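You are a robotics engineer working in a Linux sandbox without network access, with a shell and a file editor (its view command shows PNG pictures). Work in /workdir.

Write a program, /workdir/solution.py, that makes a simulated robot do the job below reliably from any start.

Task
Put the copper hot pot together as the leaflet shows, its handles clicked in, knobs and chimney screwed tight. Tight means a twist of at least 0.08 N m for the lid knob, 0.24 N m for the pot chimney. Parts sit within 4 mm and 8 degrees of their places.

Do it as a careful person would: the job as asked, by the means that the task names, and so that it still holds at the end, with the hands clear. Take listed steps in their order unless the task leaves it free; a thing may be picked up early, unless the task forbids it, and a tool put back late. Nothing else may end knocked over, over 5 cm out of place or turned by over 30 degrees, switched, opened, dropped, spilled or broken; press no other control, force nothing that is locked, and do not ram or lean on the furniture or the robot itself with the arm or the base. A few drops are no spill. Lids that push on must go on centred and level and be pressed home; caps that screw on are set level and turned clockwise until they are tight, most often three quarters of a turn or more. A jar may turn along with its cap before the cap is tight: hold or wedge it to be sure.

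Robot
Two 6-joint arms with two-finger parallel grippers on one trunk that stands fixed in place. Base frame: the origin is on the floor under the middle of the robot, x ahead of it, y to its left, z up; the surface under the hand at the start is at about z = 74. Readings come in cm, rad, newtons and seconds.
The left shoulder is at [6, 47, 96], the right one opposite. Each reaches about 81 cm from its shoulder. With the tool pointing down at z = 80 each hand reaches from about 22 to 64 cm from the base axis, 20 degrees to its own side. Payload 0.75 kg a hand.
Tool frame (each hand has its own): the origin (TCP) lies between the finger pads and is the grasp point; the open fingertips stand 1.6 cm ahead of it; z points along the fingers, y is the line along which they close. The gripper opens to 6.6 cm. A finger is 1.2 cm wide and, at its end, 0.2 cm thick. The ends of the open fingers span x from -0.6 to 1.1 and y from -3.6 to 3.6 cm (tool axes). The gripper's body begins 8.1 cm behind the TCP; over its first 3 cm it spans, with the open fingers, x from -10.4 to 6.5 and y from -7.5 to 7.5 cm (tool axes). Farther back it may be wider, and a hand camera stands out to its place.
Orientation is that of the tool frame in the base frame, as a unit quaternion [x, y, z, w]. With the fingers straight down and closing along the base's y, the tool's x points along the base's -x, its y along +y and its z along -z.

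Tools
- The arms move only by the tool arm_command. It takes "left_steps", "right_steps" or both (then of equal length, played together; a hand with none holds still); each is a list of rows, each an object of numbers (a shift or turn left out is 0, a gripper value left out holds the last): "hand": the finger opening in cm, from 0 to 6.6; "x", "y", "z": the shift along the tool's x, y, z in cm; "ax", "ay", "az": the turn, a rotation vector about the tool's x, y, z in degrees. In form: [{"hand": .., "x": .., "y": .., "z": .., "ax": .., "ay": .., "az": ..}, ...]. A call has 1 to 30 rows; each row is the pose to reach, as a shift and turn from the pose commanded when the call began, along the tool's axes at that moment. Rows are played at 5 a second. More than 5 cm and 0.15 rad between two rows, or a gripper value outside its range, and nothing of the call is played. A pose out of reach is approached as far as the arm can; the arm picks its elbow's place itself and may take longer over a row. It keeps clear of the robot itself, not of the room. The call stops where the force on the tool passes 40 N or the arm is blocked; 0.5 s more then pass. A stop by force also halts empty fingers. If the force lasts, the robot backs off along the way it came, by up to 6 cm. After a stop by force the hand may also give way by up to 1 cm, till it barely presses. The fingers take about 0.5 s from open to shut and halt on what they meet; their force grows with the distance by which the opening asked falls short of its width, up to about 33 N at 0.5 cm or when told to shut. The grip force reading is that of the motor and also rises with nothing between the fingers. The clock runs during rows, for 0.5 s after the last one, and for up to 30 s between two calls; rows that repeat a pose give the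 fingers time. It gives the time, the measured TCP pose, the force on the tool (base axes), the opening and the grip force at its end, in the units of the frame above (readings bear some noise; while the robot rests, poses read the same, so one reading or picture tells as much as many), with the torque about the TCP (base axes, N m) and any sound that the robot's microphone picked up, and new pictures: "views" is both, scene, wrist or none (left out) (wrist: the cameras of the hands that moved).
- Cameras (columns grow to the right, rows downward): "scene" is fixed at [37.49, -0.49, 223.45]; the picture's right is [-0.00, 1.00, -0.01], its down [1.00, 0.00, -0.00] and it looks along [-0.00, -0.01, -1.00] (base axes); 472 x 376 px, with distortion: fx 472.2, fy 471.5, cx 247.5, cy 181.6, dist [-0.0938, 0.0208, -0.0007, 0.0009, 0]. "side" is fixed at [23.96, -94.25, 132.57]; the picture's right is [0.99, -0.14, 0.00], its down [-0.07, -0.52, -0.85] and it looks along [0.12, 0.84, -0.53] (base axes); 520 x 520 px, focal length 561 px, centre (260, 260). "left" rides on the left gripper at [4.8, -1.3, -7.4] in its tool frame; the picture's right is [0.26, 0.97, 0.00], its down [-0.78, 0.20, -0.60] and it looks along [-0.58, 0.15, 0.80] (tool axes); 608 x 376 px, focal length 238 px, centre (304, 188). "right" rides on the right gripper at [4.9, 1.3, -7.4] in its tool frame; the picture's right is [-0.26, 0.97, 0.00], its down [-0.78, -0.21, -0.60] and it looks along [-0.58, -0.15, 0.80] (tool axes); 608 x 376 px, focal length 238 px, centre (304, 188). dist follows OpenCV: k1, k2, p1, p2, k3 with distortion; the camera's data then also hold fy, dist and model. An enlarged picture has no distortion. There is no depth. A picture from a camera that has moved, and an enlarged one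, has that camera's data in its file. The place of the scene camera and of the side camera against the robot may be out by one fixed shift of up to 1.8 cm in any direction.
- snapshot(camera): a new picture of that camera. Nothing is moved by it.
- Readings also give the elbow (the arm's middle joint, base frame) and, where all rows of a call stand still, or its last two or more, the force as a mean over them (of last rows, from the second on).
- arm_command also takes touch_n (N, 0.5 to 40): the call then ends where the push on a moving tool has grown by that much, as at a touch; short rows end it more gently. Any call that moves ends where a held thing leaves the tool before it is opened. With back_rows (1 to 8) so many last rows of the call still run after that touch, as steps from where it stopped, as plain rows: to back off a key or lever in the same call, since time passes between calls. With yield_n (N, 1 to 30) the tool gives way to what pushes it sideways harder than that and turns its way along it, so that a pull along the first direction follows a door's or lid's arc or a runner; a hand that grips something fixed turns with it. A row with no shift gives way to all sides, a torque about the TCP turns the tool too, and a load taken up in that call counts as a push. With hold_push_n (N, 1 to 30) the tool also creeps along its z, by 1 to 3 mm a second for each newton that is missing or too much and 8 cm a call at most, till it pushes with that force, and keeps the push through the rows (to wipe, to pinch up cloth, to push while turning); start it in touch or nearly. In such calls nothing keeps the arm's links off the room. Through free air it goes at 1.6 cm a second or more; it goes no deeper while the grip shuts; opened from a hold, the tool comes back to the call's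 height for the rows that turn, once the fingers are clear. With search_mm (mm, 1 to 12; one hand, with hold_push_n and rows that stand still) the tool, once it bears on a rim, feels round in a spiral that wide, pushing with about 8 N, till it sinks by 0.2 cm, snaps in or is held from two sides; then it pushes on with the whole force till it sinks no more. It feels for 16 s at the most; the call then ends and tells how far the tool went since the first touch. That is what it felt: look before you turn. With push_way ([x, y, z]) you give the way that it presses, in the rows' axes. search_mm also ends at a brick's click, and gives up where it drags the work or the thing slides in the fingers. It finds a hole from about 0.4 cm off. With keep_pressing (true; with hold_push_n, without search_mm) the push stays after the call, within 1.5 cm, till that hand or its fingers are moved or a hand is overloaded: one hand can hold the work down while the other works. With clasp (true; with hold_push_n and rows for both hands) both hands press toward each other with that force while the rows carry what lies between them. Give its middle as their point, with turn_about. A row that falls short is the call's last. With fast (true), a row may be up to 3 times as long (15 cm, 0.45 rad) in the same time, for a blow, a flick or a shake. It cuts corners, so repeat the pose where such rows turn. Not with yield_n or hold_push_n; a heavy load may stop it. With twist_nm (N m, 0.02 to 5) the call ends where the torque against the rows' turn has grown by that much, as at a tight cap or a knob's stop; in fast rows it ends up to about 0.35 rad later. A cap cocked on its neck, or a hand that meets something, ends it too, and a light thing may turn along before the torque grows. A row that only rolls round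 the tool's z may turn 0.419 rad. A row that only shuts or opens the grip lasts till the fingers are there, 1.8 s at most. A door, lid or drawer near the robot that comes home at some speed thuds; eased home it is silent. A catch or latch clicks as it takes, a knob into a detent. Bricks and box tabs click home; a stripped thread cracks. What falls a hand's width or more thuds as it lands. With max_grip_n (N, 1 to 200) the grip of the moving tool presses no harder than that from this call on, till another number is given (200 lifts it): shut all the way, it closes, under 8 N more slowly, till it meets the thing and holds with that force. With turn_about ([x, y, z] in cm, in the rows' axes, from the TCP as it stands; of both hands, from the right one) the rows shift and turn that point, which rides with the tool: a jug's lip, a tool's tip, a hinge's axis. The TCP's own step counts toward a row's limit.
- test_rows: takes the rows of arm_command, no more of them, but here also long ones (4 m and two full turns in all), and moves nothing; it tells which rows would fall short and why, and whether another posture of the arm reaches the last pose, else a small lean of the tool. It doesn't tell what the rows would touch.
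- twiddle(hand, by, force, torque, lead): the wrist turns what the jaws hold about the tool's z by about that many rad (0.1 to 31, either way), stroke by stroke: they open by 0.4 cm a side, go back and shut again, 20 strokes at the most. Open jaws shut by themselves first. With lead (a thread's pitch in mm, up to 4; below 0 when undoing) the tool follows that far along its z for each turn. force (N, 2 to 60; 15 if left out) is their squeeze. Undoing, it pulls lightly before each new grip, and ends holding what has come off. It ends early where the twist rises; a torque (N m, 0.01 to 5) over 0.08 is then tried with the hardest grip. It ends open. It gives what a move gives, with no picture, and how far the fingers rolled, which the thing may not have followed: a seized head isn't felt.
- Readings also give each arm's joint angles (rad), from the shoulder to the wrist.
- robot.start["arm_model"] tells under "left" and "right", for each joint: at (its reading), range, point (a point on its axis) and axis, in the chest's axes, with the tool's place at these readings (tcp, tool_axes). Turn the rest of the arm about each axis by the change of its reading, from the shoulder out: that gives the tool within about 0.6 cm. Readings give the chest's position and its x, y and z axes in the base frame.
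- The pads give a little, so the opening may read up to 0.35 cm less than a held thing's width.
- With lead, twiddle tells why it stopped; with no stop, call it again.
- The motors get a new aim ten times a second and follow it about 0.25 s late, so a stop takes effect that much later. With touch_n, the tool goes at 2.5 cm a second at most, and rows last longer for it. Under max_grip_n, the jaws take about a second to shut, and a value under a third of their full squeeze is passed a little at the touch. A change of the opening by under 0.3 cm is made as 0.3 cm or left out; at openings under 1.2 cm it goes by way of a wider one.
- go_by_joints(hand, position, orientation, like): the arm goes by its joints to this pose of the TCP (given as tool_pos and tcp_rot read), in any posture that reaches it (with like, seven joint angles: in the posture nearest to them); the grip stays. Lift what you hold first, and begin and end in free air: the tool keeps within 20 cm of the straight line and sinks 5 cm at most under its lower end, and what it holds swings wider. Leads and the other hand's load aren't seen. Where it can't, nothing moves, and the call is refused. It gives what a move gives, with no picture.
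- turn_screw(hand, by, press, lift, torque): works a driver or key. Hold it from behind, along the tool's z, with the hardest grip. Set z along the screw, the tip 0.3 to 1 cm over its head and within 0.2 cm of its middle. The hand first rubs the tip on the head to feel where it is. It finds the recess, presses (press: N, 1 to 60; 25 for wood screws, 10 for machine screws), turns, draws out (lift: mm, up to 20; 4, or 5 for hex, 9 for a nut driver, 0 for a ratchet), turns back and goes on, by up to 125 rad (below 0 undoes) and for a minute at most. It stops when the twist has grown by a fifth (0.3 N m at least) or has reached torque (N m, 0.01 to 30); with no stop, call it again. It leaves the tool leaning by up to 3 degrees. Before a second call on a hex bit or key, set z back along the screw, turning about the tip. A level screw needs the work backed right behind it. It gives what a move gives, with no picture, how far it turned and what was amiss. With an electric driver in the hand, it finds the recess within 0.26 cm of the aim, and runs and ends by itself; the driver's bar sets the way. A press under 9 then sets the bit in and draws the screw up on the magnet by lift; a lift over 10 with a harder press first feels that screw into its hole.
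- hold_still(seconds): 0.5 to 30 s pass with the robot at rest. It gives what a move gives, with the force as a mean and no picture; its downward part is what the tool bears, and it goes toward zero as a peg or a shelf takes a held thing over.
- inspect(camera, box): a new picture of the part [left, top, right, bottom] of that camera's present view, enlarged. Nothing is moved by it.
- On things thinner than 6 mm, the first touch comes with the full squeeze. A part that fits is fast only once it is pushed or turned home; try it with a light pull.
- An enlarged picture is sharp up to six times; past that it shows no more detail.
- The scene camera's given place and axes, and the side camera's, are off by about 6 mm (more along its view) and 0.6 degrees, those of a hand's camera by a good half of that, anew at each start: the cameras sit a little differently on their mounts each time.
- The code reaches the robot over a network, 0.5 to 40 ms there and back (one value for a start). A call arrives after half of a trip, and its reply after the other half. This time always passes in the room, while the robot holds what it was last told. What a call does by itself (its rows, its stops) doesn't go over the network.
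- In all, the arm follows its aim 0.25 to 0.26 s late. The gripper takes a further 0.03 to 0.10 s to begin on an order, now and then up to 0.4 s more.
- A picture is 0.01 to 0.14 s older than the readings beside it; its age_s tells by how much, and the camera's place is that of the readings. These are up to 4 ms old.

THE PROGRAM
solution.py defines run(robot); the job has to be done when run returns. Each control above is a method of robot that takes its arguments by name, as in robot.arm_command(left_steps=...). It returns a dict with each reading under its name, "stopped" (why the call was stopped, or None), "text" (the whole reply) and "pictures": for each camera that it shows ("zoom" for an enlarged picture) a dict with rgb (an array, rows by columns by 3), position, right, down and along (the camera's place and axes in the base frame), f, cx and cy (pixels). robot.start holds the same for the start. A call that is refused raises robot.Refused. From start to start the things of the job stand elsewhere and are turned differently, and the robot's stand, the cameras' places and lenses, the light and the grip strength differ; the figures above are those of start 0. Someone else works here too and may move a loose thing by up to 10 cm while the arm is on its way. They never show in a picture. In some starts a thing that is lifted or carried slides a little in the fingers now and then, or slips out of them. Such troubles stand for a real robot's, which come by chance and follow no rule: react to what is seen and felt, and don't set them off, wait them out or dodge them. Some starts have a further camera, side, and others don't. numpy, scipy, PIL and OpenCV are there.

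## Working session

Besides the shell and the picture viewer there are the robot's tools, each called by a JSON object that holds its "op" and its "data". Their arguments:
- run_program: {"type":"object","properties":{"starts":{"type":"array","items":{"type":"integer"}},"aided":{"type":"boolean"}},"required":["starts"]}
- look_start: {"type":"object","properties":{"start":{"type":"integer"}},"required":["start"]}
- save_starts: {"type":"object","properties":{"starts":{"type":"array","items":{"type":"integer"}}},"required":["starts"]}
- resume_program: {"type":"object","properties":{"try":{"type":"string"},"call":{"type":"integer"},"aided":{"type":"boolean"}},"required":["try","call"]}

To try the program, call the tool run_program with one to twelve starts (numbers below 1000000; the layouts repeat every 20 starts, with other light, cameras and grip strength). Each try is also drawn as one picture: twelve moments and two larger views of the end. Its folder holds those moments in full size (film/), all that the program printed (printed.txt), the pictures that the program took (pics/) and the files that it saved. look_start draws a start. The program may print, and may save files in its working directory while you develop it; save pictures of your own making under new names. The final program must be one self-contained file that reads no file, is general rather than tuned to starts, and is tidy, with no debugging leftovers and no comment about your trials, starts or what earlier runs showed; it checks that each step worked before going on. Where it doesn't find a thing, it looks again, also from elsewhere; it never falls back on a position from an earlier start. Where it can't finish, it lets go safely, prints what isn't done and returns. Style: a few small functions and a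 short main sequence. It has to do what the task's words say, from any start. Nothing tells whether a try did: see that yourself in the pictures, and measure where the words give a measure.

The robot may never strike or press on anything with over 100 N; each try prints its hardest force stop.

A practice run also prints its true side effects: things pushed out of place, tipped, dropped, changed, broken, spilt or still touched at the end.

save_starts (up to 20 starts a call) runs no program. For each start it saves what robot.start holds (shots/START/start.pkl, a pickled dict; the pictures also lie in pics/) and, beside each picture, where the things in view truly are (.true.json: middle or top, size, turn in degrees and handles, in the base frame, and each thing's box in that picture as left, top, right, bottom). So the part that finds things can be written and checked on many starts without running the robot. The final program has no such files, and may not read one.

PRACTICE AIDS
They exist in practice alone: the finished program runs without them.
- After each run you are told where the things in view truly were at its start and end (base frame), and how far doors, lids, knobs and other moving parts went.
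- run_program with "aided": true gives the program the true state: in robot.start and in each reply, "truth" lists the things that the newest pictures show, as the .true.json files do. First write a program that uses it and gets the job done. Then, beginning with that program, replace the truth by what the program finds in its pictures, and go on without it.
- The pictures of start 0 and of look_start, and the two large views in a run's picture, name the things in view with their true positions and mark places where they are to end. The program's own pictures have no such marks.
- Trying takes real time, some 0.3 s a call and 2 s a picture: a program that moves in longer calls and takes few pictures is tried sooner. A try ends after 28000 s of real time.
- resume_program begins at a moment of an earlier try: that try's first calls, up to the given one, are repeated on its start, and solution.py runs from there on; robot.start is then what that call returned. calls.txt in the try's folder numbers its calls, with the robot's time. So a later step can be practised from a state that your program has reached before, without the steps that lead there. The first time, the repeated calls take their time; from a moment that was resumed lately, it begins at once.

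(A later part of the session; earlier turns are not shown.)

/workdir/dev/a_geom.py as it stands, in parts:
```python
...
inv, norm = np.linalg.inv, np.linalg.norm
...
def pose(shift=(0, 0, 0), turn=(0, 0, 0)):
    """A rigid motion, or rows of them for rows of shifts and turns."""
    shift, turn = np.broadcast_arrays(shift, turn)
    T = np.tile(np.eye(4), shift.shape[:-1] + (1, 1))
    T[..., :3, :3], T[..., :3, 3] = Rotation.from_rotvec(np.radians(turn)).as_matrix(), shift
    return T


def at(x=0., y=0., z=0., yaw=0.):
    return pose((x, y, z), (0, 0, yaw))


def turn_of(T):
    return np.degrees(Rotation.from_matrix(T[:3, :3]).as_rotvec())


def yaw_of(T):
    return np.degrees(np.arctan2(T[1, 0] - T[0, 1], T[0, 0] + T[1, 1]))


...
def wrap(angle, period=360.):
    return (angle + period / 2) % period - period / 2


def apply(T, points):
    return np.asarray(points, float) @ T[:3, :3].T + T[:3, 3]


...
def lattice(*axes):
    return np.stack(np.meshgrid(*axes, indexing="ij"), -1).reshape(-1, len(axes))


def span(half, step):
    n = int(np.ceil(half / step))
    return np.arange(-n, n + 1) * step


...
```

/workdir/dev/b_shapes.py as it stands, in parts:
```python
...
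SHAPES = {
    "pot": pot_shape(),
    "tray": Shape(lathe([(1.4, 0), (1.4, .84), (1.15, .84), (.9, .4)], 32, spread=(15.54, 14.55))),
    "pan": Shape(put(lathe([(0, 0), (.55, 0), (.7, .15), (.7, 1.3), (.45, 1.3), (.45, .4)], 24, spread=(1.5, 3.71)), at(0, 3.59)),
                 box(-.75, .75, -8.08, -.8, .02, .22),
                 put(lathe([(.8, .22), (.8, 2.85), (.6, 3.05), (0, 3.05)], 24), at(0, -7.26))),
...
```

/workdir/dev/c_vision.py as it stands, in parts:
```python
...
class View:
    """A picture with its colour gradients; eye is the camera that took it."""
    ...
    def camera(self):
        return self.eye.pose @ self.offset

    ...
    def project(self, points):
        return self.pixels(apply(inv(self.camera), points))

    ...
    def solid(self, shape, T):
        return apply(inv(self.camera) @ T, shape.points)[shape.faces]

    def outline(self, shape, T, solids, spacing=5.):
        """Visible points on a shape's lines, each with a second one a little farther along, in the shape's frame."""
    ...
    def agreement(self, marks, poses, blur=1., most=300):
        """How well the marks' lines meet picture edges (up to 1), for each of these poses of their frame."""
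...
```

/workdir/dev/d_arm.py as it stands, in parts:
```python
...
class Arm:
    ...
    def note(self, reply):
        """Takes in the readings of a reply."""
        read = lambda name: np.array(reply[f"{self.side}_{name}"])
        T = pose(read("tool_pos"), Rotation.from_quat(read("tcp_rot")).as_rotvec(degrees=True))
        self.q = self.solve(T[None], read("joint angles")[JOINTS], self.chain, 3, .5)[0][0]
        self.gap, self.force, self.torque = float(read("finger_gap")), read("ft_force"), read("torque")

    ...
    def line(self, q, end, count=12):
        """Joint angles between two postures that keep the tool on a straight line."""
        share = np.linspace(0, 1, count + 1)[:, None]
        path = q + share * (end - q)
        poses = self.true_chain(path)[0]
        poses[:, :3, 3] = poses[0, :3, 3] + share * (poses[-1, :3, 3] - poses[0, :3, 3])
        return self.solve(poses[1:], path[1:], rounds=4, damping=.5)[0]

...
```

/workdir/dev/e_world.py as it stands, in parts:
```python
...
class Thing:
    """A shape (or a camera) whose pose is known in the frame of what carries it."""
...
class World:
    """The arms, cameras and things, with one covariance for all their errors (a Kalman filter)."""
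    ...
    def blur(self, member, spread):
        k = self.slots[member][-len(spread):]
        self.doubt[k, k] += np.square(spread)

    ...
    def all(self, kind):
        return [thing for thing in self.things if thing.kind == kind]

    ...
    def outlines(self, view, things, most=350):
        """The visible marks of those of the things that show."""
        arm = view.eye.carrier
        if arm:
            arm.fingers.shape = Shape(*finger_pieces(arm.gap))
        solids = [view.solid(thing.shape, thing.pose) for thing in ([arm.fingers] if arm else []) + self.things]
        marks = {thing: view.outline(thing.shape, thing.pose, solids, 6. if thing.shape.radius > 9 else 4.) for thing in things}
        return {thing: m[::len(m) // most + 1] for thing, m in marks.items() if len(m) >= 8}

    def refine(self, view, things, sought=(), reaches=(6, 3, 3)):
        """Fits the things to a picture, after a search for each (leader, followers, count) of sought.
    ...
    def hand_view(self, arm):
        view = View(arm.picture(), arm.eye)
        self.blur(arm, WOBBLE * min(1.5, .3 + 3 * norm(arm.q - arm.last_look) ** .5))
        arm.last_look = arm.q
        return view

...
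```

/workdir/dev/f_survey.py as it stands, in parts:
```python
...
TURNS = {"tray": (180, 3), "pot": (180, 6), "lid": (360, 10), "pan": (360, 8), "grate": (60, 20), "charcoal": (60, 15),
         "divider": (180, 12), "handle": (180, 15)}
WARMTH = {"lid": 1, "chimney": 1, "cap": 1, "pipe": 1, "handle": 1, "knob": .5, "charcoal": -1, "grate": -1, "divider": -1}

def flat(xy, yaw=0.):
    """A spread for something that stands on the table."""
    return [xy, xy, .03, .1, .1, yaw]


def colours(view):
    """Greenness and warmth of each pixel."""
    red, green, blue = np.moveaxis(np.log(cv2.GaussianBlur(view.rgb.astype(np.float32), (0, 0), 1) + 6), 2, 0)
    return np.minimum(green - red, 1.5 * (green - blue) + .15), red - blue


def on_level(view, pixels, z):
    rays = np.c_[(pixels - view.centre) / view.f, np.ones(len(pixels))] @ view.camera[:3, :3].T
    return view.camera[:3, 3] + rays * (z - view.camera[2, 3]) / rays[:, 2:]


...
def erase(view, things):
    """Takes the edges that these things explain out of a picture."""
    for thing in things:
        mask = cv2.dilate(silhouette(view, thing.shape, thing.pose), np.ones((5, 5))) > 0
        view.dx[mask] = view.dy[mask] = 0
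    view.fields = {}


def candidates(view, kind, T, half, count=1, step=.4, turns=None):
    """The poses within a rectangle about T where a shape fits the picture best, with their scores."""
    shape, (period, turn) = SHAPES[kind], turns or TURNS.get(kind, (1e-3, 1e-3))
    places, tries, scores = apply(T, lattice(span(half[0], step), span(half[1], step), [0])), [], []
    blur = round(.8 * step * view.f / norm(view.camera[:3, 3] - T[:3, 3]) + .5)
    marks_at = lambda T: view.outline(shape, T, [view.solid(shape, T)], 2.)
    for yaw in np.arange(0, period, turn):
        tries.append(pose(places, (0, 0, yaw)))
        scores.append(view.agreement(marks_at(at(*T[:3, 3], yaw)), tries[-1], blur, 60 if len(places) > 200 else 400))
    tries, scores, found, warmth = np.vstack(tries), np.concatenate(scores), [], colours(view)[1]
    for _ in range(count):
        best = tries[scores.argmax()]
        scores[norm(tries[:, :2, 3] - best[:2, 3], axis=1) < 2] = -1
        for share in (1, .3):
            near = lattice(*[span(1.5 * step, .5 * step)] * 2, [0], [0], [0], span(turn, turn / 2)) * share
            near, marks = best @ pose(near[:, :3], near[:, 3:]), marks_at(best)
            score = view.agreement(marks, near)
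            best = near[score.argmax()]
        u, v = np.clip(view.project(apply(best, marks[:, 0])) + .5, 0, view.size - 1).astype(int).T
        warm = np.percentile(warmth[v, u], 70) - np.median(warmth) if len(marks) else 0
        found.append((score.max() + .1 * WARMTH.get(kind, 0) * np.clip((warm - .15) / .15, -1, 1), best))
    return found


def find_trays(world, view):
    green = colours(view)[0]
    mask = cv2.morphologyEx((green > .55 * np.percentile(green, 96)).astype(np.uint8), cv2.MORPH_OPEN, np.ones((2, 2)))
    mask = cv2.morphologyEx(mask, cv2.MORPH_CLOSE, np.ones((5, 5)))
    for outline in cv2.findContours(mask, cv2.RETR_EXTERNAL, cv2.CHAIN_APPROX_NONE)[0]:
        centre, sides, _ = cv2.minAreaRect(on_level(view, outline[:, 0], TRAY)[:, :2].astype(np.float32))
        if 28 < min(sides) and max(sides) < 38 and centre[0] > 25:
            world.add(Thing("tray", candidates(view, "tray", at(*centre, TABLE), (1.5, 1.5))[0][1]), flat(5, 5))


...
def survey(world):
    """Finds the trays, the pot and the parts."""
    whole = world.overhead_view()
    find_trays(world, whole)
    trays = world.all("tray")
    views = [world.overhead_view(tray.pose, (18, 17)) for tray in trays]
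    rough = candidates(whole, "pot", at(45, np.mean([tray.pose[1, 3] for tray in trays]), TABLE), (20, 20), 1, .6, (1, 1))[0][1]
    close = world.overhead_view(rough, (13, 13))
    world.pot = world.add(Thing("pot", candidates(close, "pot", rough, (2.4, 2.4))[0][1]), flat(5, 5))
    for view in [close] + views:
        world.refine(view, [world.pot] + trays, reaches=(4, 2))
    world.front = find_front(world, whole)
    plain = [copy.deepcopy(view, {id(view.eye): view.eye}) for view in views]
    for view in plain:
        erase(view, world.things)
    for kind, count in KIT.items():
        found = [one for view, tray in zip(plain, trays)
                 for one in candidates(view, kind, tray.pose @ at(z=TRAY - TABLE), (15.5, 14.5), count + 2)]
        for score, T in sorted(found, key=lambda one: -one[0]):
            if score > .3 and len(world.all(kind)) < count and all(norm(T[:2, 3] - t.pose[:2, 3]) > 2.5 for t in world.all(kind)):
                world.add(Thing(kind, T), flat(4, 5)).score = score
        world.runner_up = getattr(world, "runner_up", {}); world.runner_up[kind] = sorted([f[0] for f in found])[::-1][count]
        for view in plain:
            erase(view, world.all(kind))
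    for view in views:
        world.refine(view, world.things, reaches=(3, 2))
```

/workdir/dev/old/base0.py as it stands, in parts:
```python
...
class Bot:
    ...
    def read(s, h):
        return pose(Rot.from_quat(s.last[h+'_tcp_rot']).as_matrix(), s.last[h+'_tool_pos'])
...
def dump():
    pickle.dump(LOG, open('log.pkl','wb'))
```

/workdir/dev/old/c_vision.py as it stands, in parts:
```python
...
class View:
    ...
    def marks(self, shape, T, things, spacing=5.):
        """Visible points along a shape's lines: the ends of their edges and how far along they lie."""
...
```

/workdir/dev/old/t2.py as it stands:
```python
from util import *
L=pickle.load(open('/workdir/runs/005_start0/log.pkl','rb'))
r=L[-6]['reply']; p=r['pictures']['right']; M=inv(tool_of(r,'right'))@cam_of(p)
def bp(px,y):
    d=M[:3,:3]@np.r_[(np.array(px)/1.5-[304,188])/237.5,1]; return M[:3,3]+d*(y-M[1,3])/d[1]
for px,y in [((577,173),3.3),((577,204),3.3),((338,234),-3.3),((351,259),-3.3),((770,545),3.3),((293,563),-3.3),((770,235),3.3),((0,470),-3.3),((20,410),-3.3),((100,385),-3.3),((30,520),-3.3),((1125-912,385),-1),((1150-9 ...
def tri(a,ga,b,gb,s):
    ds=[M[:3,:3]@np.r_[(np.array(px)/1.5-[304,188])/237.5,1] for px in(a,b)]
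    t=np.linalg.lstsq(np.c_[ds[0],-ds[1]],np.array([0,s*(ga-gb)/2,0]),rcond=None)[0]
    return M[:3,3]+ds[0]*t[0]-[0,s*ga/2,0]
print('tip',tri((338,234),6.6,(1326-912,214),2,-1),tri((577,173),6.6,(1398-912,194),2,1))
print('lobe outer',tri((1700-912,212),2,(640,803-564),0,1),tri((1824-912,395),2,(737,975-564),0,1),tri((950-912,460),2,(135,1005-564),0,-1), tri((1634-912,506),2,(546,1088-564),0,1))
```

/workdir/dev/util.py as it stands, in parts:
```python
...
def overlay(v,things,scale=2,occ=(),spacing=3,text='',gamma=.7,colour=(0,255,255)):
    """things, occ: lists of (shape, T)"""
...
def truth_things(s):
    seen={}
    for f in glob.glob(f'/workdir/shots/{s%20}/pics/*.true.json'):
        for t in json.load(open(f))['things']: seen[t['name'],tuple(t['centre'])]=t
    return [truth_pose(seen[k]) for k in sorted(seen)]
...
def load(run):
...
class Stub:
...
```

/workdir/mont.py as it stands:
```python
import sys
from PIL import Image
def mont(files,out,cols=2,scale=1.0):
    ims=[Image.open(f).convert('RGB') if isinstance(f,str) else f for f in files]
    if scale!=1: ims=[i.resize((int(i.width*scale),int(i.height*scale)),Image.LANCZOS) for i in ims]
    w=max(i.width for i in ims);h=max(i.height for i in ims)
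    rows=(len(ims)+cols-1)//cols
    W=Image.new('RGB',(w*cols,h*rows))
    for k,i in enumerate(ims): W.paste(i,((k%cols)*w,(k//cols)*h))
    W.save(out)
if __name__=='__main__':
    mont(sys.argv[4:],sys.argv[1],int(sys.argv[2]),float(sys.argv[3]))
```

View /workdir/pics/m.png

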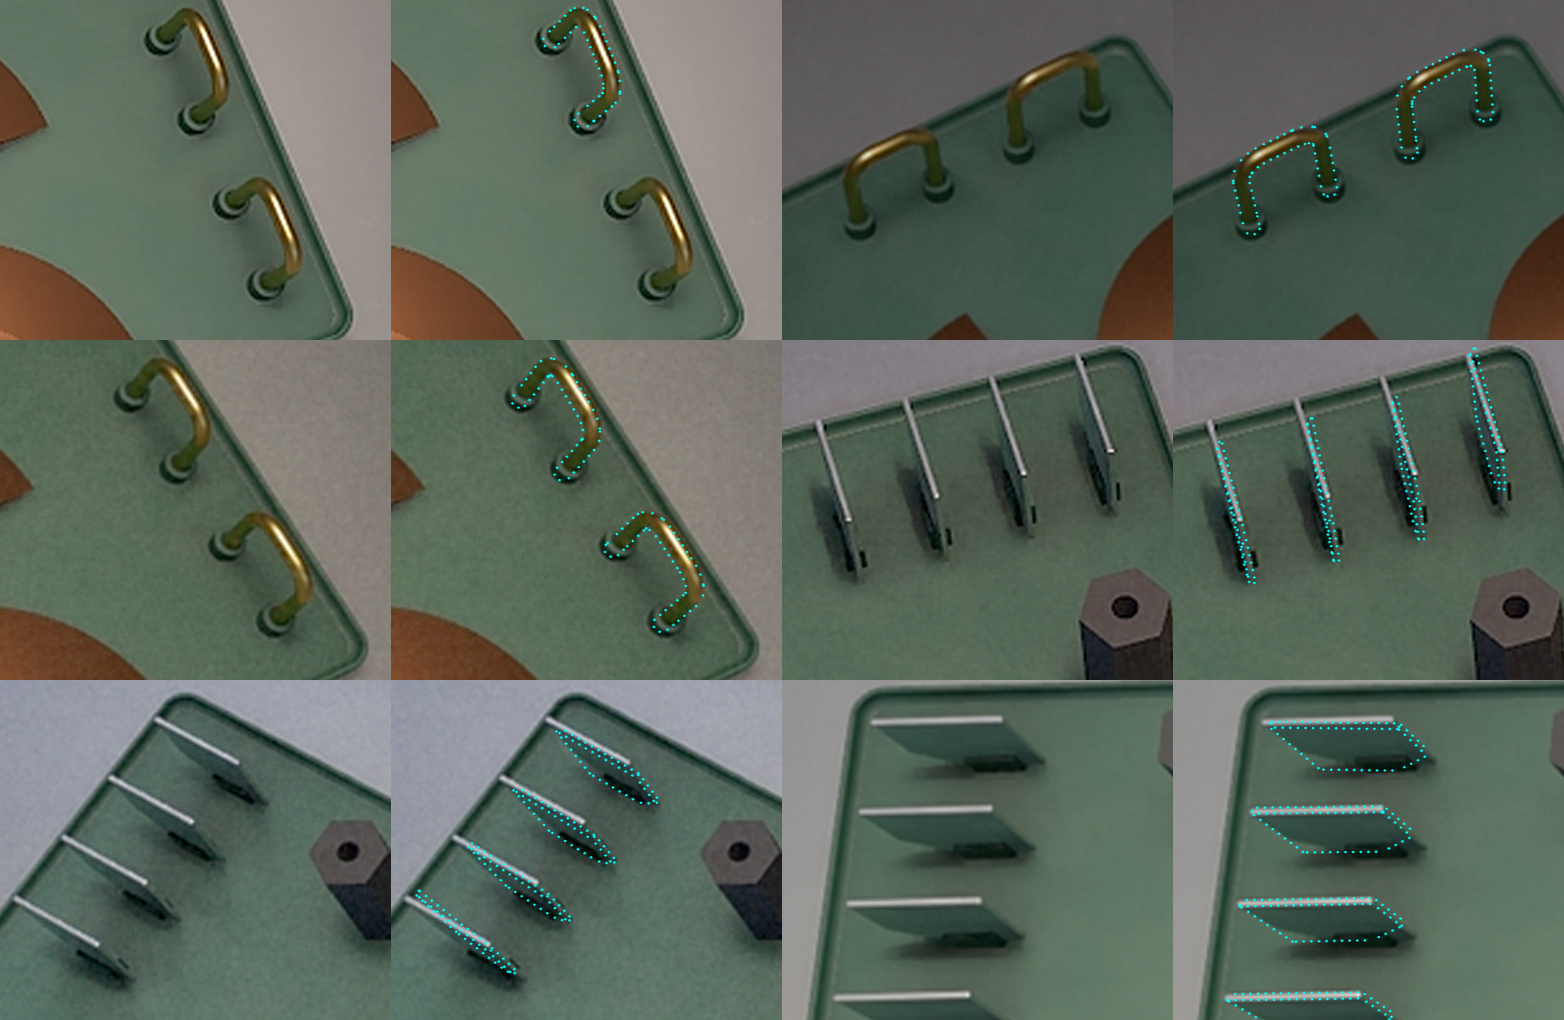

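```bash
cd /workdir; python3 - <<'E'
s=open('dev/f_survey.py').read()
s=s.replace('"divider": (180, 12), "handle": (180, 15)}','"divider": (360, 10), "handle": (180, 15)}')
s=s[:s.index('WARMTH')]+s[s.index('\n\ndef flat'):]
a=s.index('def colours'); b=s.index('def on_level')
s=s[:a]+'''def tints(view):
    return np.moveaxis(np.log(cv2.GaussianBlur(view.rgb.astype(np.float32), (0, 0), .8) + 6), 2, 0)


def cue(view, kind):
    """Where the top of a thin part may show (0 to 1): a handle's is golden, a divider's is a bright line."""
    red, _, blue = tints(view)
    if kind == "handle":
        return np.clip((red - blue - np.median(red - blue) - .15) / .4, 0, 1)
    return np.clip((cv2.morphologyEx(blue, cv2.MORPH_TOPHAT, np.ones((7, 7))) - .15) / .6, 0, 1) * (kind == "divider")


'''+s[b:]
a=s.index('def candidates'); b=s.index('def find_trays')
s=s[:a]+'''def candidates(view, kind, T, half, count=1, step=.4, turns=None):
    """The poses within a rectangle about T where a shape fits the picture best, with their scores."""
    shape, (period, turn), hint = SHAPES[kind], turns or TURNS.get(kind, (1e-3, 1e-3)), cue(view, kind)
    top = np.c_[np.linspace(-1, 1, 9) * (2.6 if kind == "divider" else 1.4), np.zeros(9), np.full(9, shape.points[:, 2].max() - .1)]
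    wide = round(.8 * step * view.f / norm(view.camera[:3, 3] - T[:3, 3]) + .5)

    def score(poses, T, blur, most):
        uv = view.project(top @ poses[:, :3, :3].transpose(0, 2, 1) + poses[:, None, :3, 3]).astype(np.float32)
        lit = cv2.remap(cv2.dilate(hint, np.ones((blur, blur))), uv, None, cv2.INTER_LINEAR).mean(1)
        return view.agreement(view.outline(shape, T, [view.solid(shape, T)], 2.), poses, blur, most) + .7 * lit

    places, yaws = apply(T, lattice(span(half[0], step), span(half[1], step), [0])), np.arange(0, period, turn)
    tries, found = [pose(places, (0, 0, yaw)) for yaw in yaws], []
    scores = np.array([score(poses, at(*T[:3, 3], yaw), wide, 50 if len(places) > 200 else 400) for poses, yaw in zip(tries, yaws)])
    for _ in range(count):
        k, place = np.unravel_index(scores.argmax(), scores.shape)
        scores[:, norm(places - places[place], axis=1) < 2] = -1
        best = tries[k][place]
        for share in (1, .3):
            near = lattice(*[span(1.5 * step, .5 * step)] * 2, [0], [0], [0], span(turn, turn / 3)) * share
            near = best @ pose(near[:, :3], near[:, 3:])
            fine = score(near, best, 1, 300)
            best = near[fine.argmax()]
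        found.append((fine.max(), best))
    return found


'''+s[b:]
s=s.replace('''    green = colours(view)[0]
''','''    red, green, blue = tints(view)
    green = np.minimum(green - red, 1.5 * (green - blue) + .15)
''')
s=s.replace('''    for view in views:
        world.refine(view, world.things, reaches=(3, 2))
''','''    for view in views:
        world.refine(view, [thing for thing in world.things if thing.kind != "divider"], reaches=(3, 2))
''')
s=s.replace('''    for view in plain:
        erase(view, world.things)
''','''    for view in plain:
        erase(view, [world.pot])
''')
open('dev/f_survey.py','w').write(s)
E
(python3 dev/t2.py 0 1 2 3 4 5 6 7 8 9 > /tmp/a.txt 2>&1 &  python3 dev/t2.py 10 11 12 13 14 15 16 17 18 19 > /tmp/b.txt 2>&1; wait); cat /tmp/a.txt /tmp/b.txt
```

```text
0 19 front 20.1 [('divider', 0.0, 180), ('divider', 0.0, 179), ('divider', 0.0, -179), ('divider', 0.0, 180)] divider 1.34/1.19 26s
1 19 front 25.0 [('divider', 0.3, 180)] divider 1.13/1.11 24s
2 19 front 20.4 [('divider', 0.0, 179), ('divider', 0.0, 178), ('divider', 0.1, 179), ('divider', 0.0, 178)] grate 0.48/0.28 divider 1.33/1.14 23s
3 19 front 25.0 [('divider', 0.1, -180)] grate 0.43/0.27 knob 0.60/0.42 23s
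4 19 front 20.0 [('divider', 0.1, 179), ('divider', 0.1, 180), ('divider', 0.1, 179)] pan 0.80/0.62 cap 0.82/0.64 grate 0.47/0.29 divider 1.27/1.11 23s
5 19 front 20.4 [] handle 1.14/1.03 25s
6 19 front 20.1 [] pipe 0.78/0.64 grate 0.41/0.27 divider 1.32/1.17 23s
7 19 front 25.0 [('divider', 0.0, 180), ('divider', 0.0, 180), ('divider', 0.0, 179)] cap 0.84/0.66 22s
8 19 front 25.0 [('divider', 0.1, 179), ('divider', 0.0, 179), ('divider', 0.0, 179), ('divider', 0.0, 179)] pan 0.78/0.59 cap 0.75/0.63 divider 1.12/1.15 handle 1.03/0.88 23s
9 19 front 20.4 [('divider', 0.0, 179), ('divider', 0.1, 179)] divider 1.40/1.26 24s
10 19 front 25.3 [('divider', 0.1, 179), ('divider', 0.0, 179), ('divider', 0.0, 179), ('divider', 0.2, 179)] pan 0.78/0.68 cap 0.78/0.59 divider 1.24/1.09 24s
11 19 front 25.4 [('divider', 0.0, 179), ('divider', 0.1, 179)] pan 0.78/0.58 cap 0.77/0.62 23s
12 19 front 20.0 [('divider', 0.1, 180), ('divider', 0.1, 180), ('divider', 0.1, -179), ('divider', 0.1, 180)] grate 0.47/0.29 handle 1.17/1.08 22s
13 19 front 20.1 [('divider', 0.1, -180), ('divider', 0.1, -180)] grate 0.48/0.31 handle 1.30/1.11 22s
14 19 front 25.1 [('divider', 0.1, 180), ('divider', 0.1, 180), ('divider', 0.1, -180), ('divider', 0.0, 179)]  23s
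15 19 front 25.1 [('divider', 0.1, 178), ('divider', 0.0, 179), ('divider', 0.1, -180), ('divider', 0.1, 179)] cap 0.80/0.63 pipe 0.87/0.68 divider 1.18/1.07 22s
16 19 front 30.1 [('divider', 0.0, 179), ('divider', 0.0, -180), ('divider', 0.0, -180)] pan 0.75/0.58 cap 0.83/0.65 22s
17 19 front 24.9 [('divider', 0.1, -179), ('divider', 0.0, -179), ('divider', 0.0, -179), ('divider', 0.1, -178)] pan 0.77/0.61 cap 0.82/0.67 divider 1.15/1.06 22s
18 19 front 25.0 [] pan 0.68/0.53 divider 1.32/1.13 23s
19 19 front 25.2 [] handle 1.29/1.09 26s
```

```bash
cd /workdir; sed -i 's/"divider": (360, 10)/"divider": (180, 10)/' dev/f_survey.py; cat > dev/t3.py <<'E'
import sys
sys.path.insert(0,'dev')
from util import *
run=lambda s:f'{9+s//10:03d}_start{s}'
M=pickle.load(open('dev/mounts.pkl','rb'))
def shots(L,w):
    for l in L[7:]:
        r=l.get('reply')
        if not r: continue
        if 'left_tool_pos' in r:
            for a in w.arms: a.note(r)
        for a in w.arms:
            if a.side in (r.get('pictures') or {}):
                class R: snapshot=staticmethod(lambda camera:r)
                a.robot=R; yield a,w.hand_view(a)
if __name__=='__main__':
  ims=[]
  for s in map(int,sys.argv[1:]):
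    L=load(run(s)); w=pickle.load(open(f'/tmp/world{s}.pkl','rb')); n={}; t0=time.time(); line=f'{s} '
    for t in w.things:
        if t.kind!='tray': w.blur(t,flat(.1,1))
    for a,v in shots(L,w):
        n[a]=n.get(a,0)+1
        tray=min(w.all('tray'),key=lambda t:norm(t.pose[:3,3]-a.pose[:3,3]))
        if n[a]<=2: f=w.refine(v,[a.fingers],[(a.fingers,[a.fingers],500)]*(n[a]==1),(6,4,3))[a.fingers]
        before=a.pose
        sc=w.refine(v,w.things,[(tray,w.things,5000)]*(n[a]==1))
        D=inv(before)@a.pose
        line+=f'| {a.side[0]}{n[a]} %.2f %.1f %.1f '%(np.mean(list(sc.values())),norm(D[:3,3]),norm(turn_of(D)))
        if n[a]==2: line+=f'f%.2f d%.1fmm '%(f,10*norm(apply(inv(a.eye.local),[0,0,.5])-apply(inv(a.mount@M[s,a.side]),[0,0,.5])))
        if n[a]==3: ims.append(overlay(v,[(t.shape,t.pose) for t in w.things+[a.fingers]],1.5,spacing=5,text=f'{s} '+' '.join(f'{t.kind[:3]}{x:.2f}' for t,x in sc.items())))
        if n[a]>=4:
            P=w.pot.pose; o=[overlay(v,[(w.pot.shape,P)],1.5,spacing=5)]; pickle.dump((v.rgb,v.camera,P),open(f'/tmp/door{s}{a.side}.pkl','wb'))
    print(line,'%.0fs'%(time.time()-t0),flush=True)
  mont(ims[:4],f'pics/m{sys.argv[1]}.png',2,1)
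E
(python3 dev/t3.py 0 1 2 3 4 5 6 7 8 9 > /tmp/a.txt 2>&1 &  python3 dev/t3.py 10 11 12 13 14 15 16 17 18 19 > /tmp/b.txt 2>&1; wait); cat /tmp/a.txt /tmp/b.txt
```

```text
0 | r1 0.62 0.9 2.1 | r2 0.61 0.0 0.1 f0.43 d1.4mm | r3 0.54 0.2 0.2 | l1 0.75 0.5 4.2 | l2 0.79 0.0 0.0 f0.41 d1.6mm | l3 0.73 0.2 0.5 | r4 0.70 0.3 0.1  4s
1 | r1 0.64 1.1 2.4 | r2 0.63 0.0 0.1 f0.19 d5.6mm | r3 0.53 0.8 0.5 | l1 0.66 0.6 2.9 | l2 0.67 0.0 0.1 f0.36 d0.5mm | l3 0.67 0.2 0.3 | r4 0.50 0.5 0.3  4s
2 | r1 0.64 0.4 2.5 | r2 0.64 0.0 0.1 f0.44 d0.2mm | r3 0.58 0.3 0.5 | l1 0.68 0.9 3.0 | l2 0.74 0.0 0.3 f0.40 d8.2mm | l3 0.70 0.2 0.2 | r4 0.66 0.4 0.2  4s
3 | r1 0.64 0.8 7.4 | r2 0.67 0.0 0.1 f0.44 d0.6mm | r3 0.60 0.1 0.5 | l1 0.69 1.0 2.7 | l2 0.75 0.1 0.3 f0.40 d0.4mm | l3 0.70 0.3 0.4 | r4 0.67 0.4 0.2  5s
4 | r1 0.53 0.6 3.7 | r2 0.50 0.0 0.1 f0.40 d0.4mm | r3 0.38 0.1 0.7 | l1 0.73 0.3 6.0 | l2 0.75 0.0 0.1 f0.39 d0.9mm | l3 0.74 0.1 0.4 | r4 0.66 0.5 0.4  5s
5 | r1 0.61 1.0 2.2 | r2 0.63 0.0 0.0 f0.39 d0.5mm | r3 0.52 0.1 0.2 | l1 0.74 1.4 4.0 | l2 0.77 0.0 0.1 f0.44 d0.6mm | l3 0.76 0.2 0.2 | l4 0.73 0.1 0.5  4s
6 | r1 0.55 0.2 2.6 | r2 0.56 0.0 0.1 f0.35 d0.6mm | r3 0.39 0.2 0.2 | l1 0.66 0.5 0.8 | l2 0.61 0.0 0.1 f0.17 d1.3mm | l3 0.67 0.3 0.5 | r4 0.65 0.2 0.2  5s
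7 | r1 0.61 0.6 2.8 | r2 0.63 0.0 0.1 f0.35 d0.2mm | r3 0.57 0.1 0.3 | l1 0.71 0.7 2.5 | l2 0.73 0.0 0.1 f0.46 d0.8mm | l3 0.71 0.2 0.2 | l4 0.79 0.6 0.4 | r4 0.63 0.1 0.2  5s
8 | r1 0.59 0.4 5.7 | r2 0.62 0.0 0.0 f0.44 d0.4mm | r3 0.56 0.1 0.5 | l1 0.67 0.3 2.2 | l2 0.68 0.0 0.1 f0.38 d0.7mm | l3 0.71 0.3 0.3 | r4 0.63 0.1 0.2 | l4 0.68 0.4 0.4  5s
9 | r1 0.57 0.9 3.2 | r2 0.56 0.0 0.1 f0.45 d7.3mm | r3 0.56 0.3 0.8 | l1 0.65 0.9 3.4 | l2 0.65 0.0 0.2 f0.33 d0.3mm | l3 0.64 0.2 0.5 | l4 0.59 0.2 0.3  4s
10 | r1 0.56 0.7 6.8 | r2 0.59 0.0 0.1 f0.46 d1.3mm | r3 0.53 0.2 0.4 | l1 0.73 0.7 2.1 | l2 0.79 0.1 0.2 f0.38 d0.4mm | l3 0.74 0.3 0.5 | l4 0.49 0.3 0.5  5s
11 | r1 0.51 0.8 4.5 | r2 0.51 0.0 0.1 f0.43 d1.3mm | r3 0.49 0.2 0.2 | l1 0.71 0.4 2.7 | l2 0.75 0.0 0.1 f0.40 d0.2mm | l3 0.70 0.2 0.3 | r4 0.72 0.3 0.2  4s
12 | r1 0.67 0.2 1.2 | r2 0.65 0.0 0.1 f0.41 d1.8mm | r3 0.55 0.1 0.2 | l1 0.67 0.4 2.7 | l2 0.70 0.0 0.1 f0.42 d0.5mm | l3 0.70 0.1 0.7 | r4 0.60 0.2 0.3  5s
13 | r1 0.55 1.4 4.2 | r2 0.52 0.0 0.2 f0.47 d0.8mm | r3 0.48 0.4 0.5 | l1 0.65 1.0 3.0 | l2 0.65 0.0 0.1 f0.38 d0.3mm | l3 0.69 0.3 0.6 | r4 0.54 0.5 0.3 | l4 0.58 0.4 0.6  5s
14 | r1 0.59 0.6 2.1 | r2 0.64 0.0 0.1 f0.41 d0.2mm | r3 0.55 0.4 0.3 | l1 0.73 1.2 3.8 | l2 0.73 0.0 0.0 f0.40 d0.6mm | l3 0.75 0.2 0.3 | l4 0.75 0.2 0.1 | r4 0.64 0.3 0.2  5s
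15 | r1 0.65 0.8 3.2 | r2 0.62 0.0 0.1 f0.40 d0.6mm | r3 0.62 0.4 0.9 | l1 0.74 0.7 2.2 | l2 0.73 0.0 0.1 f0.42 d0.4mm | l3 0.75 0.2 0.2 | l4 0.71 0.4 0.4  4s
16 | r1 0.58 0.4 1.3 | r2 0.57 0.0 0.0 f0.42 d0.8mm | r3 0.53 0.1 0.4 | l1 0.69 1.0 3.7 | l2 0.75 0.0 0.1 f0.41 d0.9mm | l3 0.69 0.1 0.4 | r4 0.57 0.2 0.2  5s
17 | r1 0.66 1.0 4.9 | r2 0.68 0.0 0.1 f0.50 d0.7mm | r3 0.62 0.2 0.3 | l1 0.68 1.0 3.0 | l2 0.71 0.1 0.3 f0.43 d0.3mm | l3 0.68 0.3 0.5 | r4 0.66 0.4 0.4  4s
18 | r1 0.68 0.5 6.2 | r2 0.66 0.0 0.0 f0.39 d0.8mm | r3 0.57 0.1 0.2 | l1 0.73 0.3 1.2 | l2 0.71 0.0 0.1 f0.54 d0.3mm | l3 0.72 0.2 0.3 | l4 0.63 0.2 0.4  4s
19 | r1 0.67 0.6 2.1 | r2 0.65 0.0 0.0 f0.43 d0.8mm | r3 0.56 0.1 0.5 | l1 0.73 0.3 2.4 | l2 0.79 0.0 0.1 f0.45 d0.9mm | l3 0.77 0.2 0.5 | r4 0.68 0.3 0.2 | l4 0.63 0.1 0.3  5s
```

View /workdir/pics/m0.png

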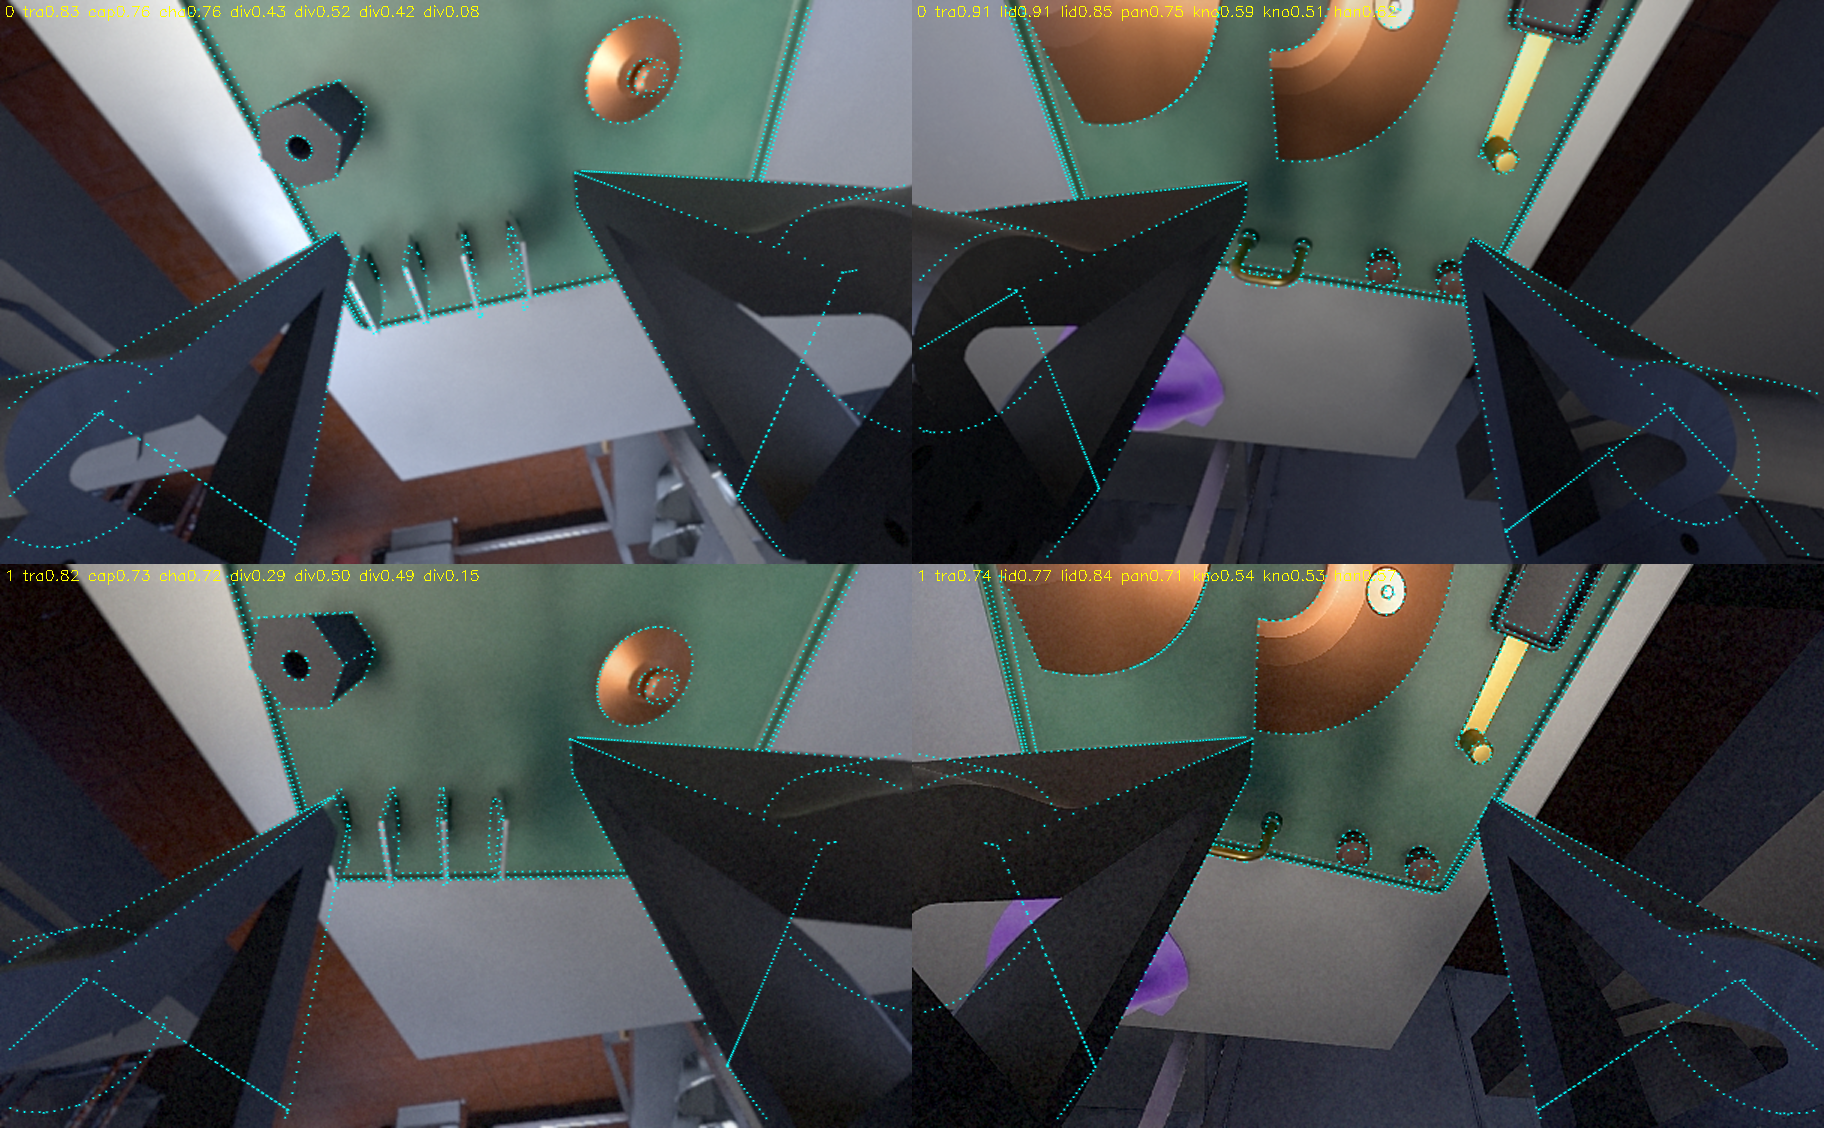

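```bash
cd /workdir; python3 - <<'E'
s=open('dev/e_world.py').read()
s=s.replace('''        return {thing: m[::len(m) // most + 1] for thing''','''        if arm and arm.fingers in marks:
            marks[arm.fingers] = marks[arm.fingers][marks[arm.fingers][:, 0, 2] > -3.3]
        return {thing: m[::len(m) // most + 1] for thing''')
open('dev/e_world.py','w').write(s)
s=open('dev/f_survey.py').read()
s=s.replace('''[thing for thing in world.things if thing.kind != "divider"], reaches=(3, 2))''','''world.things, reaches=(2, 2))''')
open('dev/f_survey.py','w').write(s)
E
cat > dev/t4.py <<'E'
import sys
sys.path.insert(0,'dev')
from util import *
from t3 import shots,run,M
ims=[]
for s in map(int,sys.argv[1:]):
    L=load(run(s)); w=World(Stub(L[0]['reply'])); n={}; line=f'{s} '
    for a,v in shots(L,w):
        n[a]=n.get(a,0)+1
        if n[a]>3: continue
        f=w.refine(v,[a.fingers],[(a.fingers,[a.fingers],600)]*(n[a]==1),(6,4,3))[a.fingers]
        c=apply(inv(a.eye.local),[0,0,.5]); line+='| %.2f %.1f '%(f,10*norm(c-apply(inv(a.mount@M[s,a.side]),[0,0,.5])))
        if n[a]==3: line+=str((np.sqrt(np.diag(w.doubt))[w.slots[a.eye]]).round(2))+str(turn_of(inv(a.mount)@a.eye.local).round(1))
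    print(line)
E
python3 dev/t4.py $(seq 0 19) | cut -c1-190
cat > dev/t5.py <<'E'
import sys
sys.path.insert(0,'dev')
from util import *
ims=[]
for f in('0right','7left','7right','8right','8left','10left','16right','9left'):
    rgb,C,P=pickle.load(open(f'/tmp/door{f}.pkl','rb')); e=Thing('camera',C); v=View(dict(rgb=rgb,f=237.5,cx=304,cy=188),e)
    c=v.project(apply(P,[[0,0,2]]))[0]*3
    ims.append(overlay(v,[(SHAPES['pot'],P)],3,spacing=7,gamma=.6).crop((c[0]-300,c[1]-250,c[0]+300,c[1]+200)).rotate(180))
mont(ims,'pics/m.png',4,.75)
E
python3 dev/t5.py
```

```text
0 | 0.85 0.9 | 0.83 0.9 | 0.76 0.9 [0.03 0.03 0.04 0.15 0.2  0.1 ][0.1 0.1 0.3]| 0.76 0.7 | 0.90 0.7 | 0.79 0.5 [0.04 0.03 0.04 0.17 0.21 0.11][-0.1 -0.  -0.1]
1 | 0.75 0.4 | 0.80 0.7 | 0.71 0.7 [0.03 0.03 0.04 0.17 0.21 0.11][0.2 0.  0.2]| 0.67 0.4 | 0.81 0.4 | 0.67 0.5 [0.03 0.02 0.04 0.16 0.2  0.1 ][0.  0.1 0.1]
2 | 0.73 0.4 | 0.81 0.4 | 0.75 0.3 [0.04 0.03 0.04 0.18 0.22 0.11][0.2 0.2 0.1]| 0.77 0.4 | 0.88 0.5 | 0.73 0.3 [0.04 0.03 0.04 0.18 0.22 0.11][ 0.  -0.1  0.3]
3 | 0.85 0.1 | 0.85 0.1 | 0.82 0.2 [0.04 0.03 0.04 0.16 0.21 0.1 ][0.3 0.  0.1]| 0.71 0.4 | 0.84 0.5 | 0.72 0.5 [0.03 0.03 0.04 0.16 0.21 0.1 ][ 0.   0.1 -0. ]
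4 | 0.80 0.7 | 0.87 0.7 | 0.76 0.9 [0.04 0.03 0.04 0.17 0.21 0.1 ][-0.2  0.1 -0.2]| 0.77 0.6 | 0.86 0.6 | 0.79 0.7 [0.03 0.02 0.03 0.15 0.2  0.1 ][ 0.1 -0.1 -0. ]
5 | 0.75 0.1 | 0.80 0.1 | 0.74 0.2 [0.04 0.02 0.04 0.15 0.21 0.1 ][-0.1  0.2 -0.1]| 0.80 0.2 | 0.89 0.3 | 0.82 0.1 [0.04 0.03 0.04 0.17 0.21 0.11][ 0.1 -0.1 -0.2]
6 | 0.77 0.1 | 0.80 0.1 | 0.79 0.1 [0.03 0.02 0.03 0.15 0.2  0.1 ][ 0.1 -0.2  0.3]| 0.71 7.4 | 0.80 7.4 | 0.64 7.7 [0.04 0.03 0.04 0.18 0.22 0.12][ 0.1 -0.2  0. ]
7 | 0.69 0.3 | 0.75 0.3 | 0.68 0.4 [0.04 0.03 0.04 0.16 0.21 0.1 ][ 0.1 -0.   0.1]| 0.79 0.5 | 0.90 0.6 | 0.76 0.3 [0.03 0.02 0.04 0.16 0.2  0.1 ][ 0.1 -0.1 -0.1]
8 | 0.68 0.5 | 0.81 0.6 | 0.73 0.5 [0.04 0.03 0.04 0.17 0.21 0.11][0.2 0.  0.3]| 0.72 0.2 | 0.78 0.2 | 0.71 0.4 [0.04 0.03 0.04 0.18 0.21 0.11][-0.2 -0.1 -0.4]
9 | 0.76 7.4 | 0.87 7.4 | 0.83 7.5 [0.04 0.03 0.04 0.17 0.21 0.11][ 0.2 -0.2  0.3]| 0.67 0.3 | 0.77 0.3 | 0.66 0.3 [0.04 0.03 0.04 0.18 0.22 0.11][0.1 0.1 0.1]
10 | 0.82 0.4 | 0.81 0.5 | 0.81 0.5 [0.04 0.03 0.04 0.16 0.21 0.1 ][-0.1  0.2  0.2]| 0.77 0.3 | 0.84 0.4 | 0.77 0.4 [0.04 0.03 0.04 0.16 0.21 0.1 ][-0.2 -0.1 -0.1]
11 | 0.81 0.1 | 0.86 0.1 | 0.74 0.1 [0.04 0.03 0.04 0.17 0.21 0.1 ][-0.2 -0.  -0.1]| 0.71 0.5 | 0.84 0.5 | 0.70 0.6 [0.03 0.02 0.03 0.15 0.2  0.1 ][0.1 0.1 0.1]
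12 | 0.84 0.3 | 0.81 0.4 | 0.80 0.3 [0.04 0.03 0.04 0.17 0.21 0.11][-0.  -0.  -0.3]| 0.73 0.5 | 0.85 0.6 | 0.76 0.4 [0.03 0.02 0.03 0.14 0.19 0.09][ 0.2 -0.  -0.4]
13 | 0.76 0.4 | 0.88 0.4 | 0.81 0.3 [0.03 0.02 0.03 0.15 0.2  0.1 ][-0.1  0.2 -0.1]| 0.70 0.4 | 0.82 0.5 | 0.65 0.7 [0.04 0.03 0.04 0.17 0.21 0.11][-0.  -0.1  0.3]
14 | 0.75 0.4 | 0.77 0.4 | 0.74 0.4 [0.03 0.02 0.03 0.15 0.2  0.09][-0.1  0.2  0.2]| 0.77 0.2 | 0.84 0.2 | 0.75 0.1 [0.04 0.03 0.04 0.16 0.21 0.1 ][ 0.1  0.1 -0.5]
15 | 0.79 0.7 | 0.76 0.8 | 0.74 0.8 [0.04 0.03 0.04 0.16 0.22 0.1 ][0.4 0.1 0. ]| 0.72 0.5 | 0.86 0.4 | 0.78 0.5 [0.03 0.02 0.03 0.15 0.2  0.09][ 0.  -0.1 -0.1]
16 | 0.69 0.3 | 0.78 0.3 | 0.64 0.3 [0.04 0.03 0.04 0.16 0.21 0.1 ][ 0.3  0.1 -0. ]| 0.73 0.3 | 0.85 0.4 | 0.68 0.3 [0.04 0.03 0.04 0.17 0.21 0.11][-0.2  0.   0.2]
17 | 0.80 0.4 | 0.86 0.3 | 0.82 0.3 [0.03 0.02 0.03 0.15 0.19 0.09][0.  0.3 0.4]| 0.78 0.7 | 0.87 0.8 | 0.68 0.5 [0.04 0.03 0.04 0.18 0.21 0.11][ 0.1  0.  -0.3]
18 | 0.77 0.2 | 0.82 0.2 | 0.73 0.2 [0.04 0.03 0.04 0.17 0.21 0.11][-0.2  0.  -0.1]| 0.76 0.3 | 0.90 0.3 | 0.76 0.3 [0.03 0.02 0.04 0.16 0.2  0.1 ][ 0.3 -0.1  0.3]
19 | 0.76 0.1 | 0.87 0.1 | 0.80 0.1 [0.04 0.03 0.04 0.16 0.21 0.1 ][ 0.1 -0.   0.1]| 0.76 0.4 | 0.90 0.4 | 0.81 0.3 [0.04 0.03 0.04 0.16 0.21 0.1 ][ 0.2 -0.1 -0. ]
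```

View /workdir/pics/m.png

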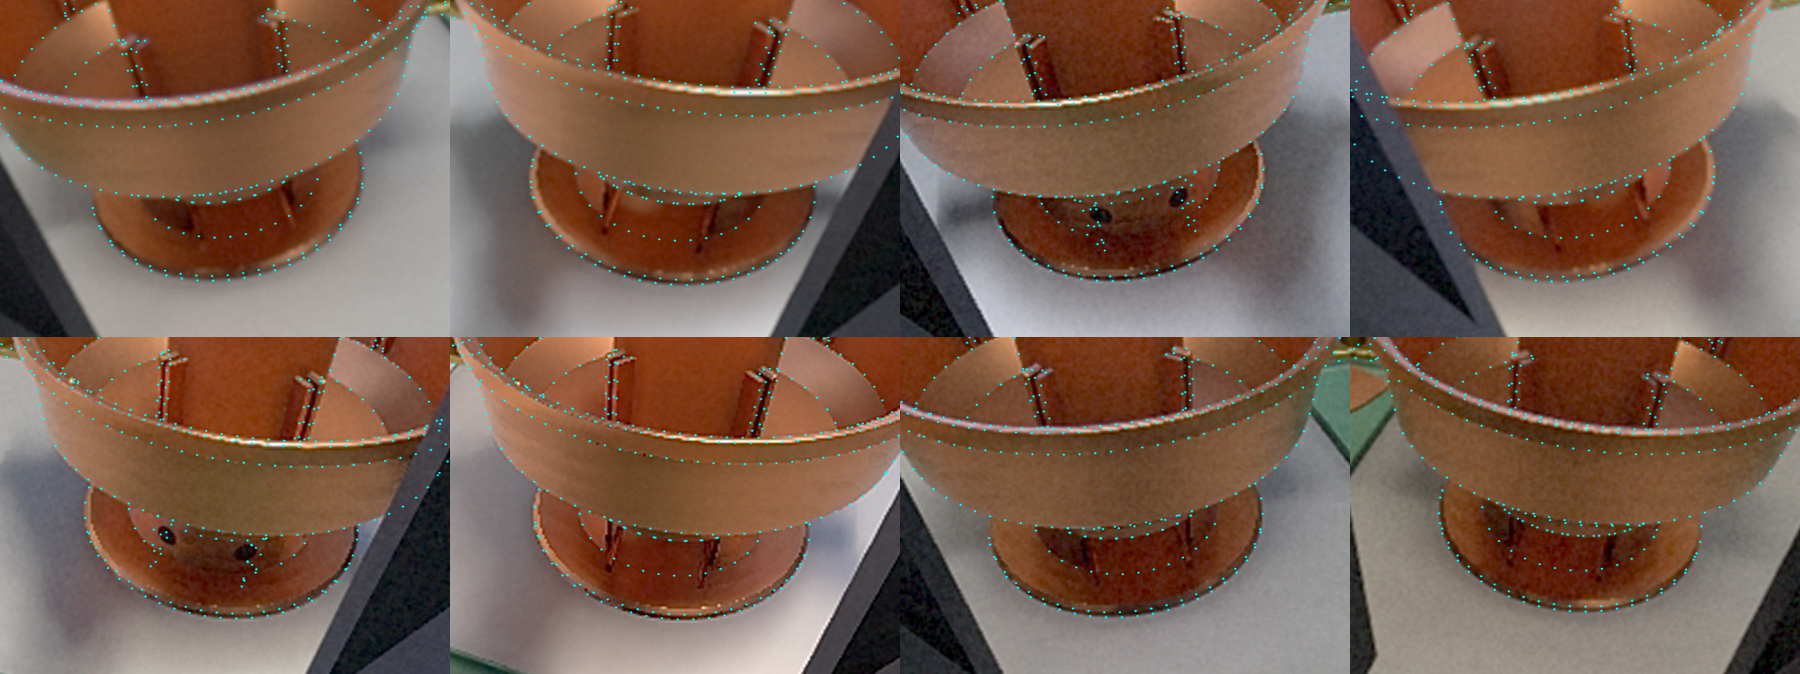

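```bash
cd /workdir; cat > dev/t5.py <<'E'
import sys
sys.path.insert(0,'dev')
from util import *
import re
out={0:[],1:[]}
for f in sorted(glob.glob('/tmp/door*.pkl')):
    s=int(re.findall(r'\d+',f)[0]); rgb,C,P=pickle.load(open(f,'rb')); e=Thing('camera',C); v=View(dict(rgb=rgb,f=237.5,cx=304,cy=188),e)
    if apply(inv(P),C[:3,3])[1]>0: P=P@at(yaw=180)
    T=[T for n,T in truth_things(s) if n=='pot'][0]; door=abs(wrap(yaw_of(T)-yaw_of(P)))<90
    sh=SHAPES['pot']; m=v.outline(sh,P,[v.solid(sh,P)],1.)
    along=abs(m[:,1,1]-m[:,0,1])>.049
    m=m[(m[:,0,2]<1.2)&(abs(m[:,0,0])<2.7)&along]
    sc=v.agreement(m,P@pose((0,0,0),lattice([0],[0],span(2,1))))
    out[int(door)].append((round(float(sc.max()),2),len(m)))
print(sorted(out[0]),sorted(out[1]),sep='\n')
from t3 import shots,run
ims=[]
for s in (0,4,6,9,11,16):
    L=load(run(s)); w=pickle.load(open(f'/tmp/world{s}.pkl','rb'))
    a,v=next(shots(L,w)); w.refine(v,[a.fingers],[(a.fingers,[a.fingers],600)]); w.refine(v,w.things,[(min(w.all('tray'),key=lambda t:t.pose[1,3]),w.things,5000)])
    c=v.project([np.mean([t.pose[:3,3] for t in w.all('divider')],0)+(0,0,2)])[0]*4
    ims.append(overlay(v,[],4,gamma=.6).crop((c[0]-250,c[1]-260,c[0]+250,c[1]+260)).rotate(180))
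mont(ims,'pics/m.png',3,.9)
E
python3 dev/t5.py
```

```text
[(-0.25, 106), (-0.25, 106), (-0.2, 106), (-0.19, 106), (-0.17, 105)]
[(0.14, 105), (0.16, 106), (0.17, 105), (0.18, 105), (0.19, 106), (0.19, 114), (0.21, 104), (0.22, 108), (0.23, 103), (0.25, 107), (0.26, 108), (0.26, 108), (0.26, 110), (0.27, 108), (0.28, 105), (0.29, 107), (0.32, 105), (0.33, 109), (0.34, 113), (0.35, 107)]
```

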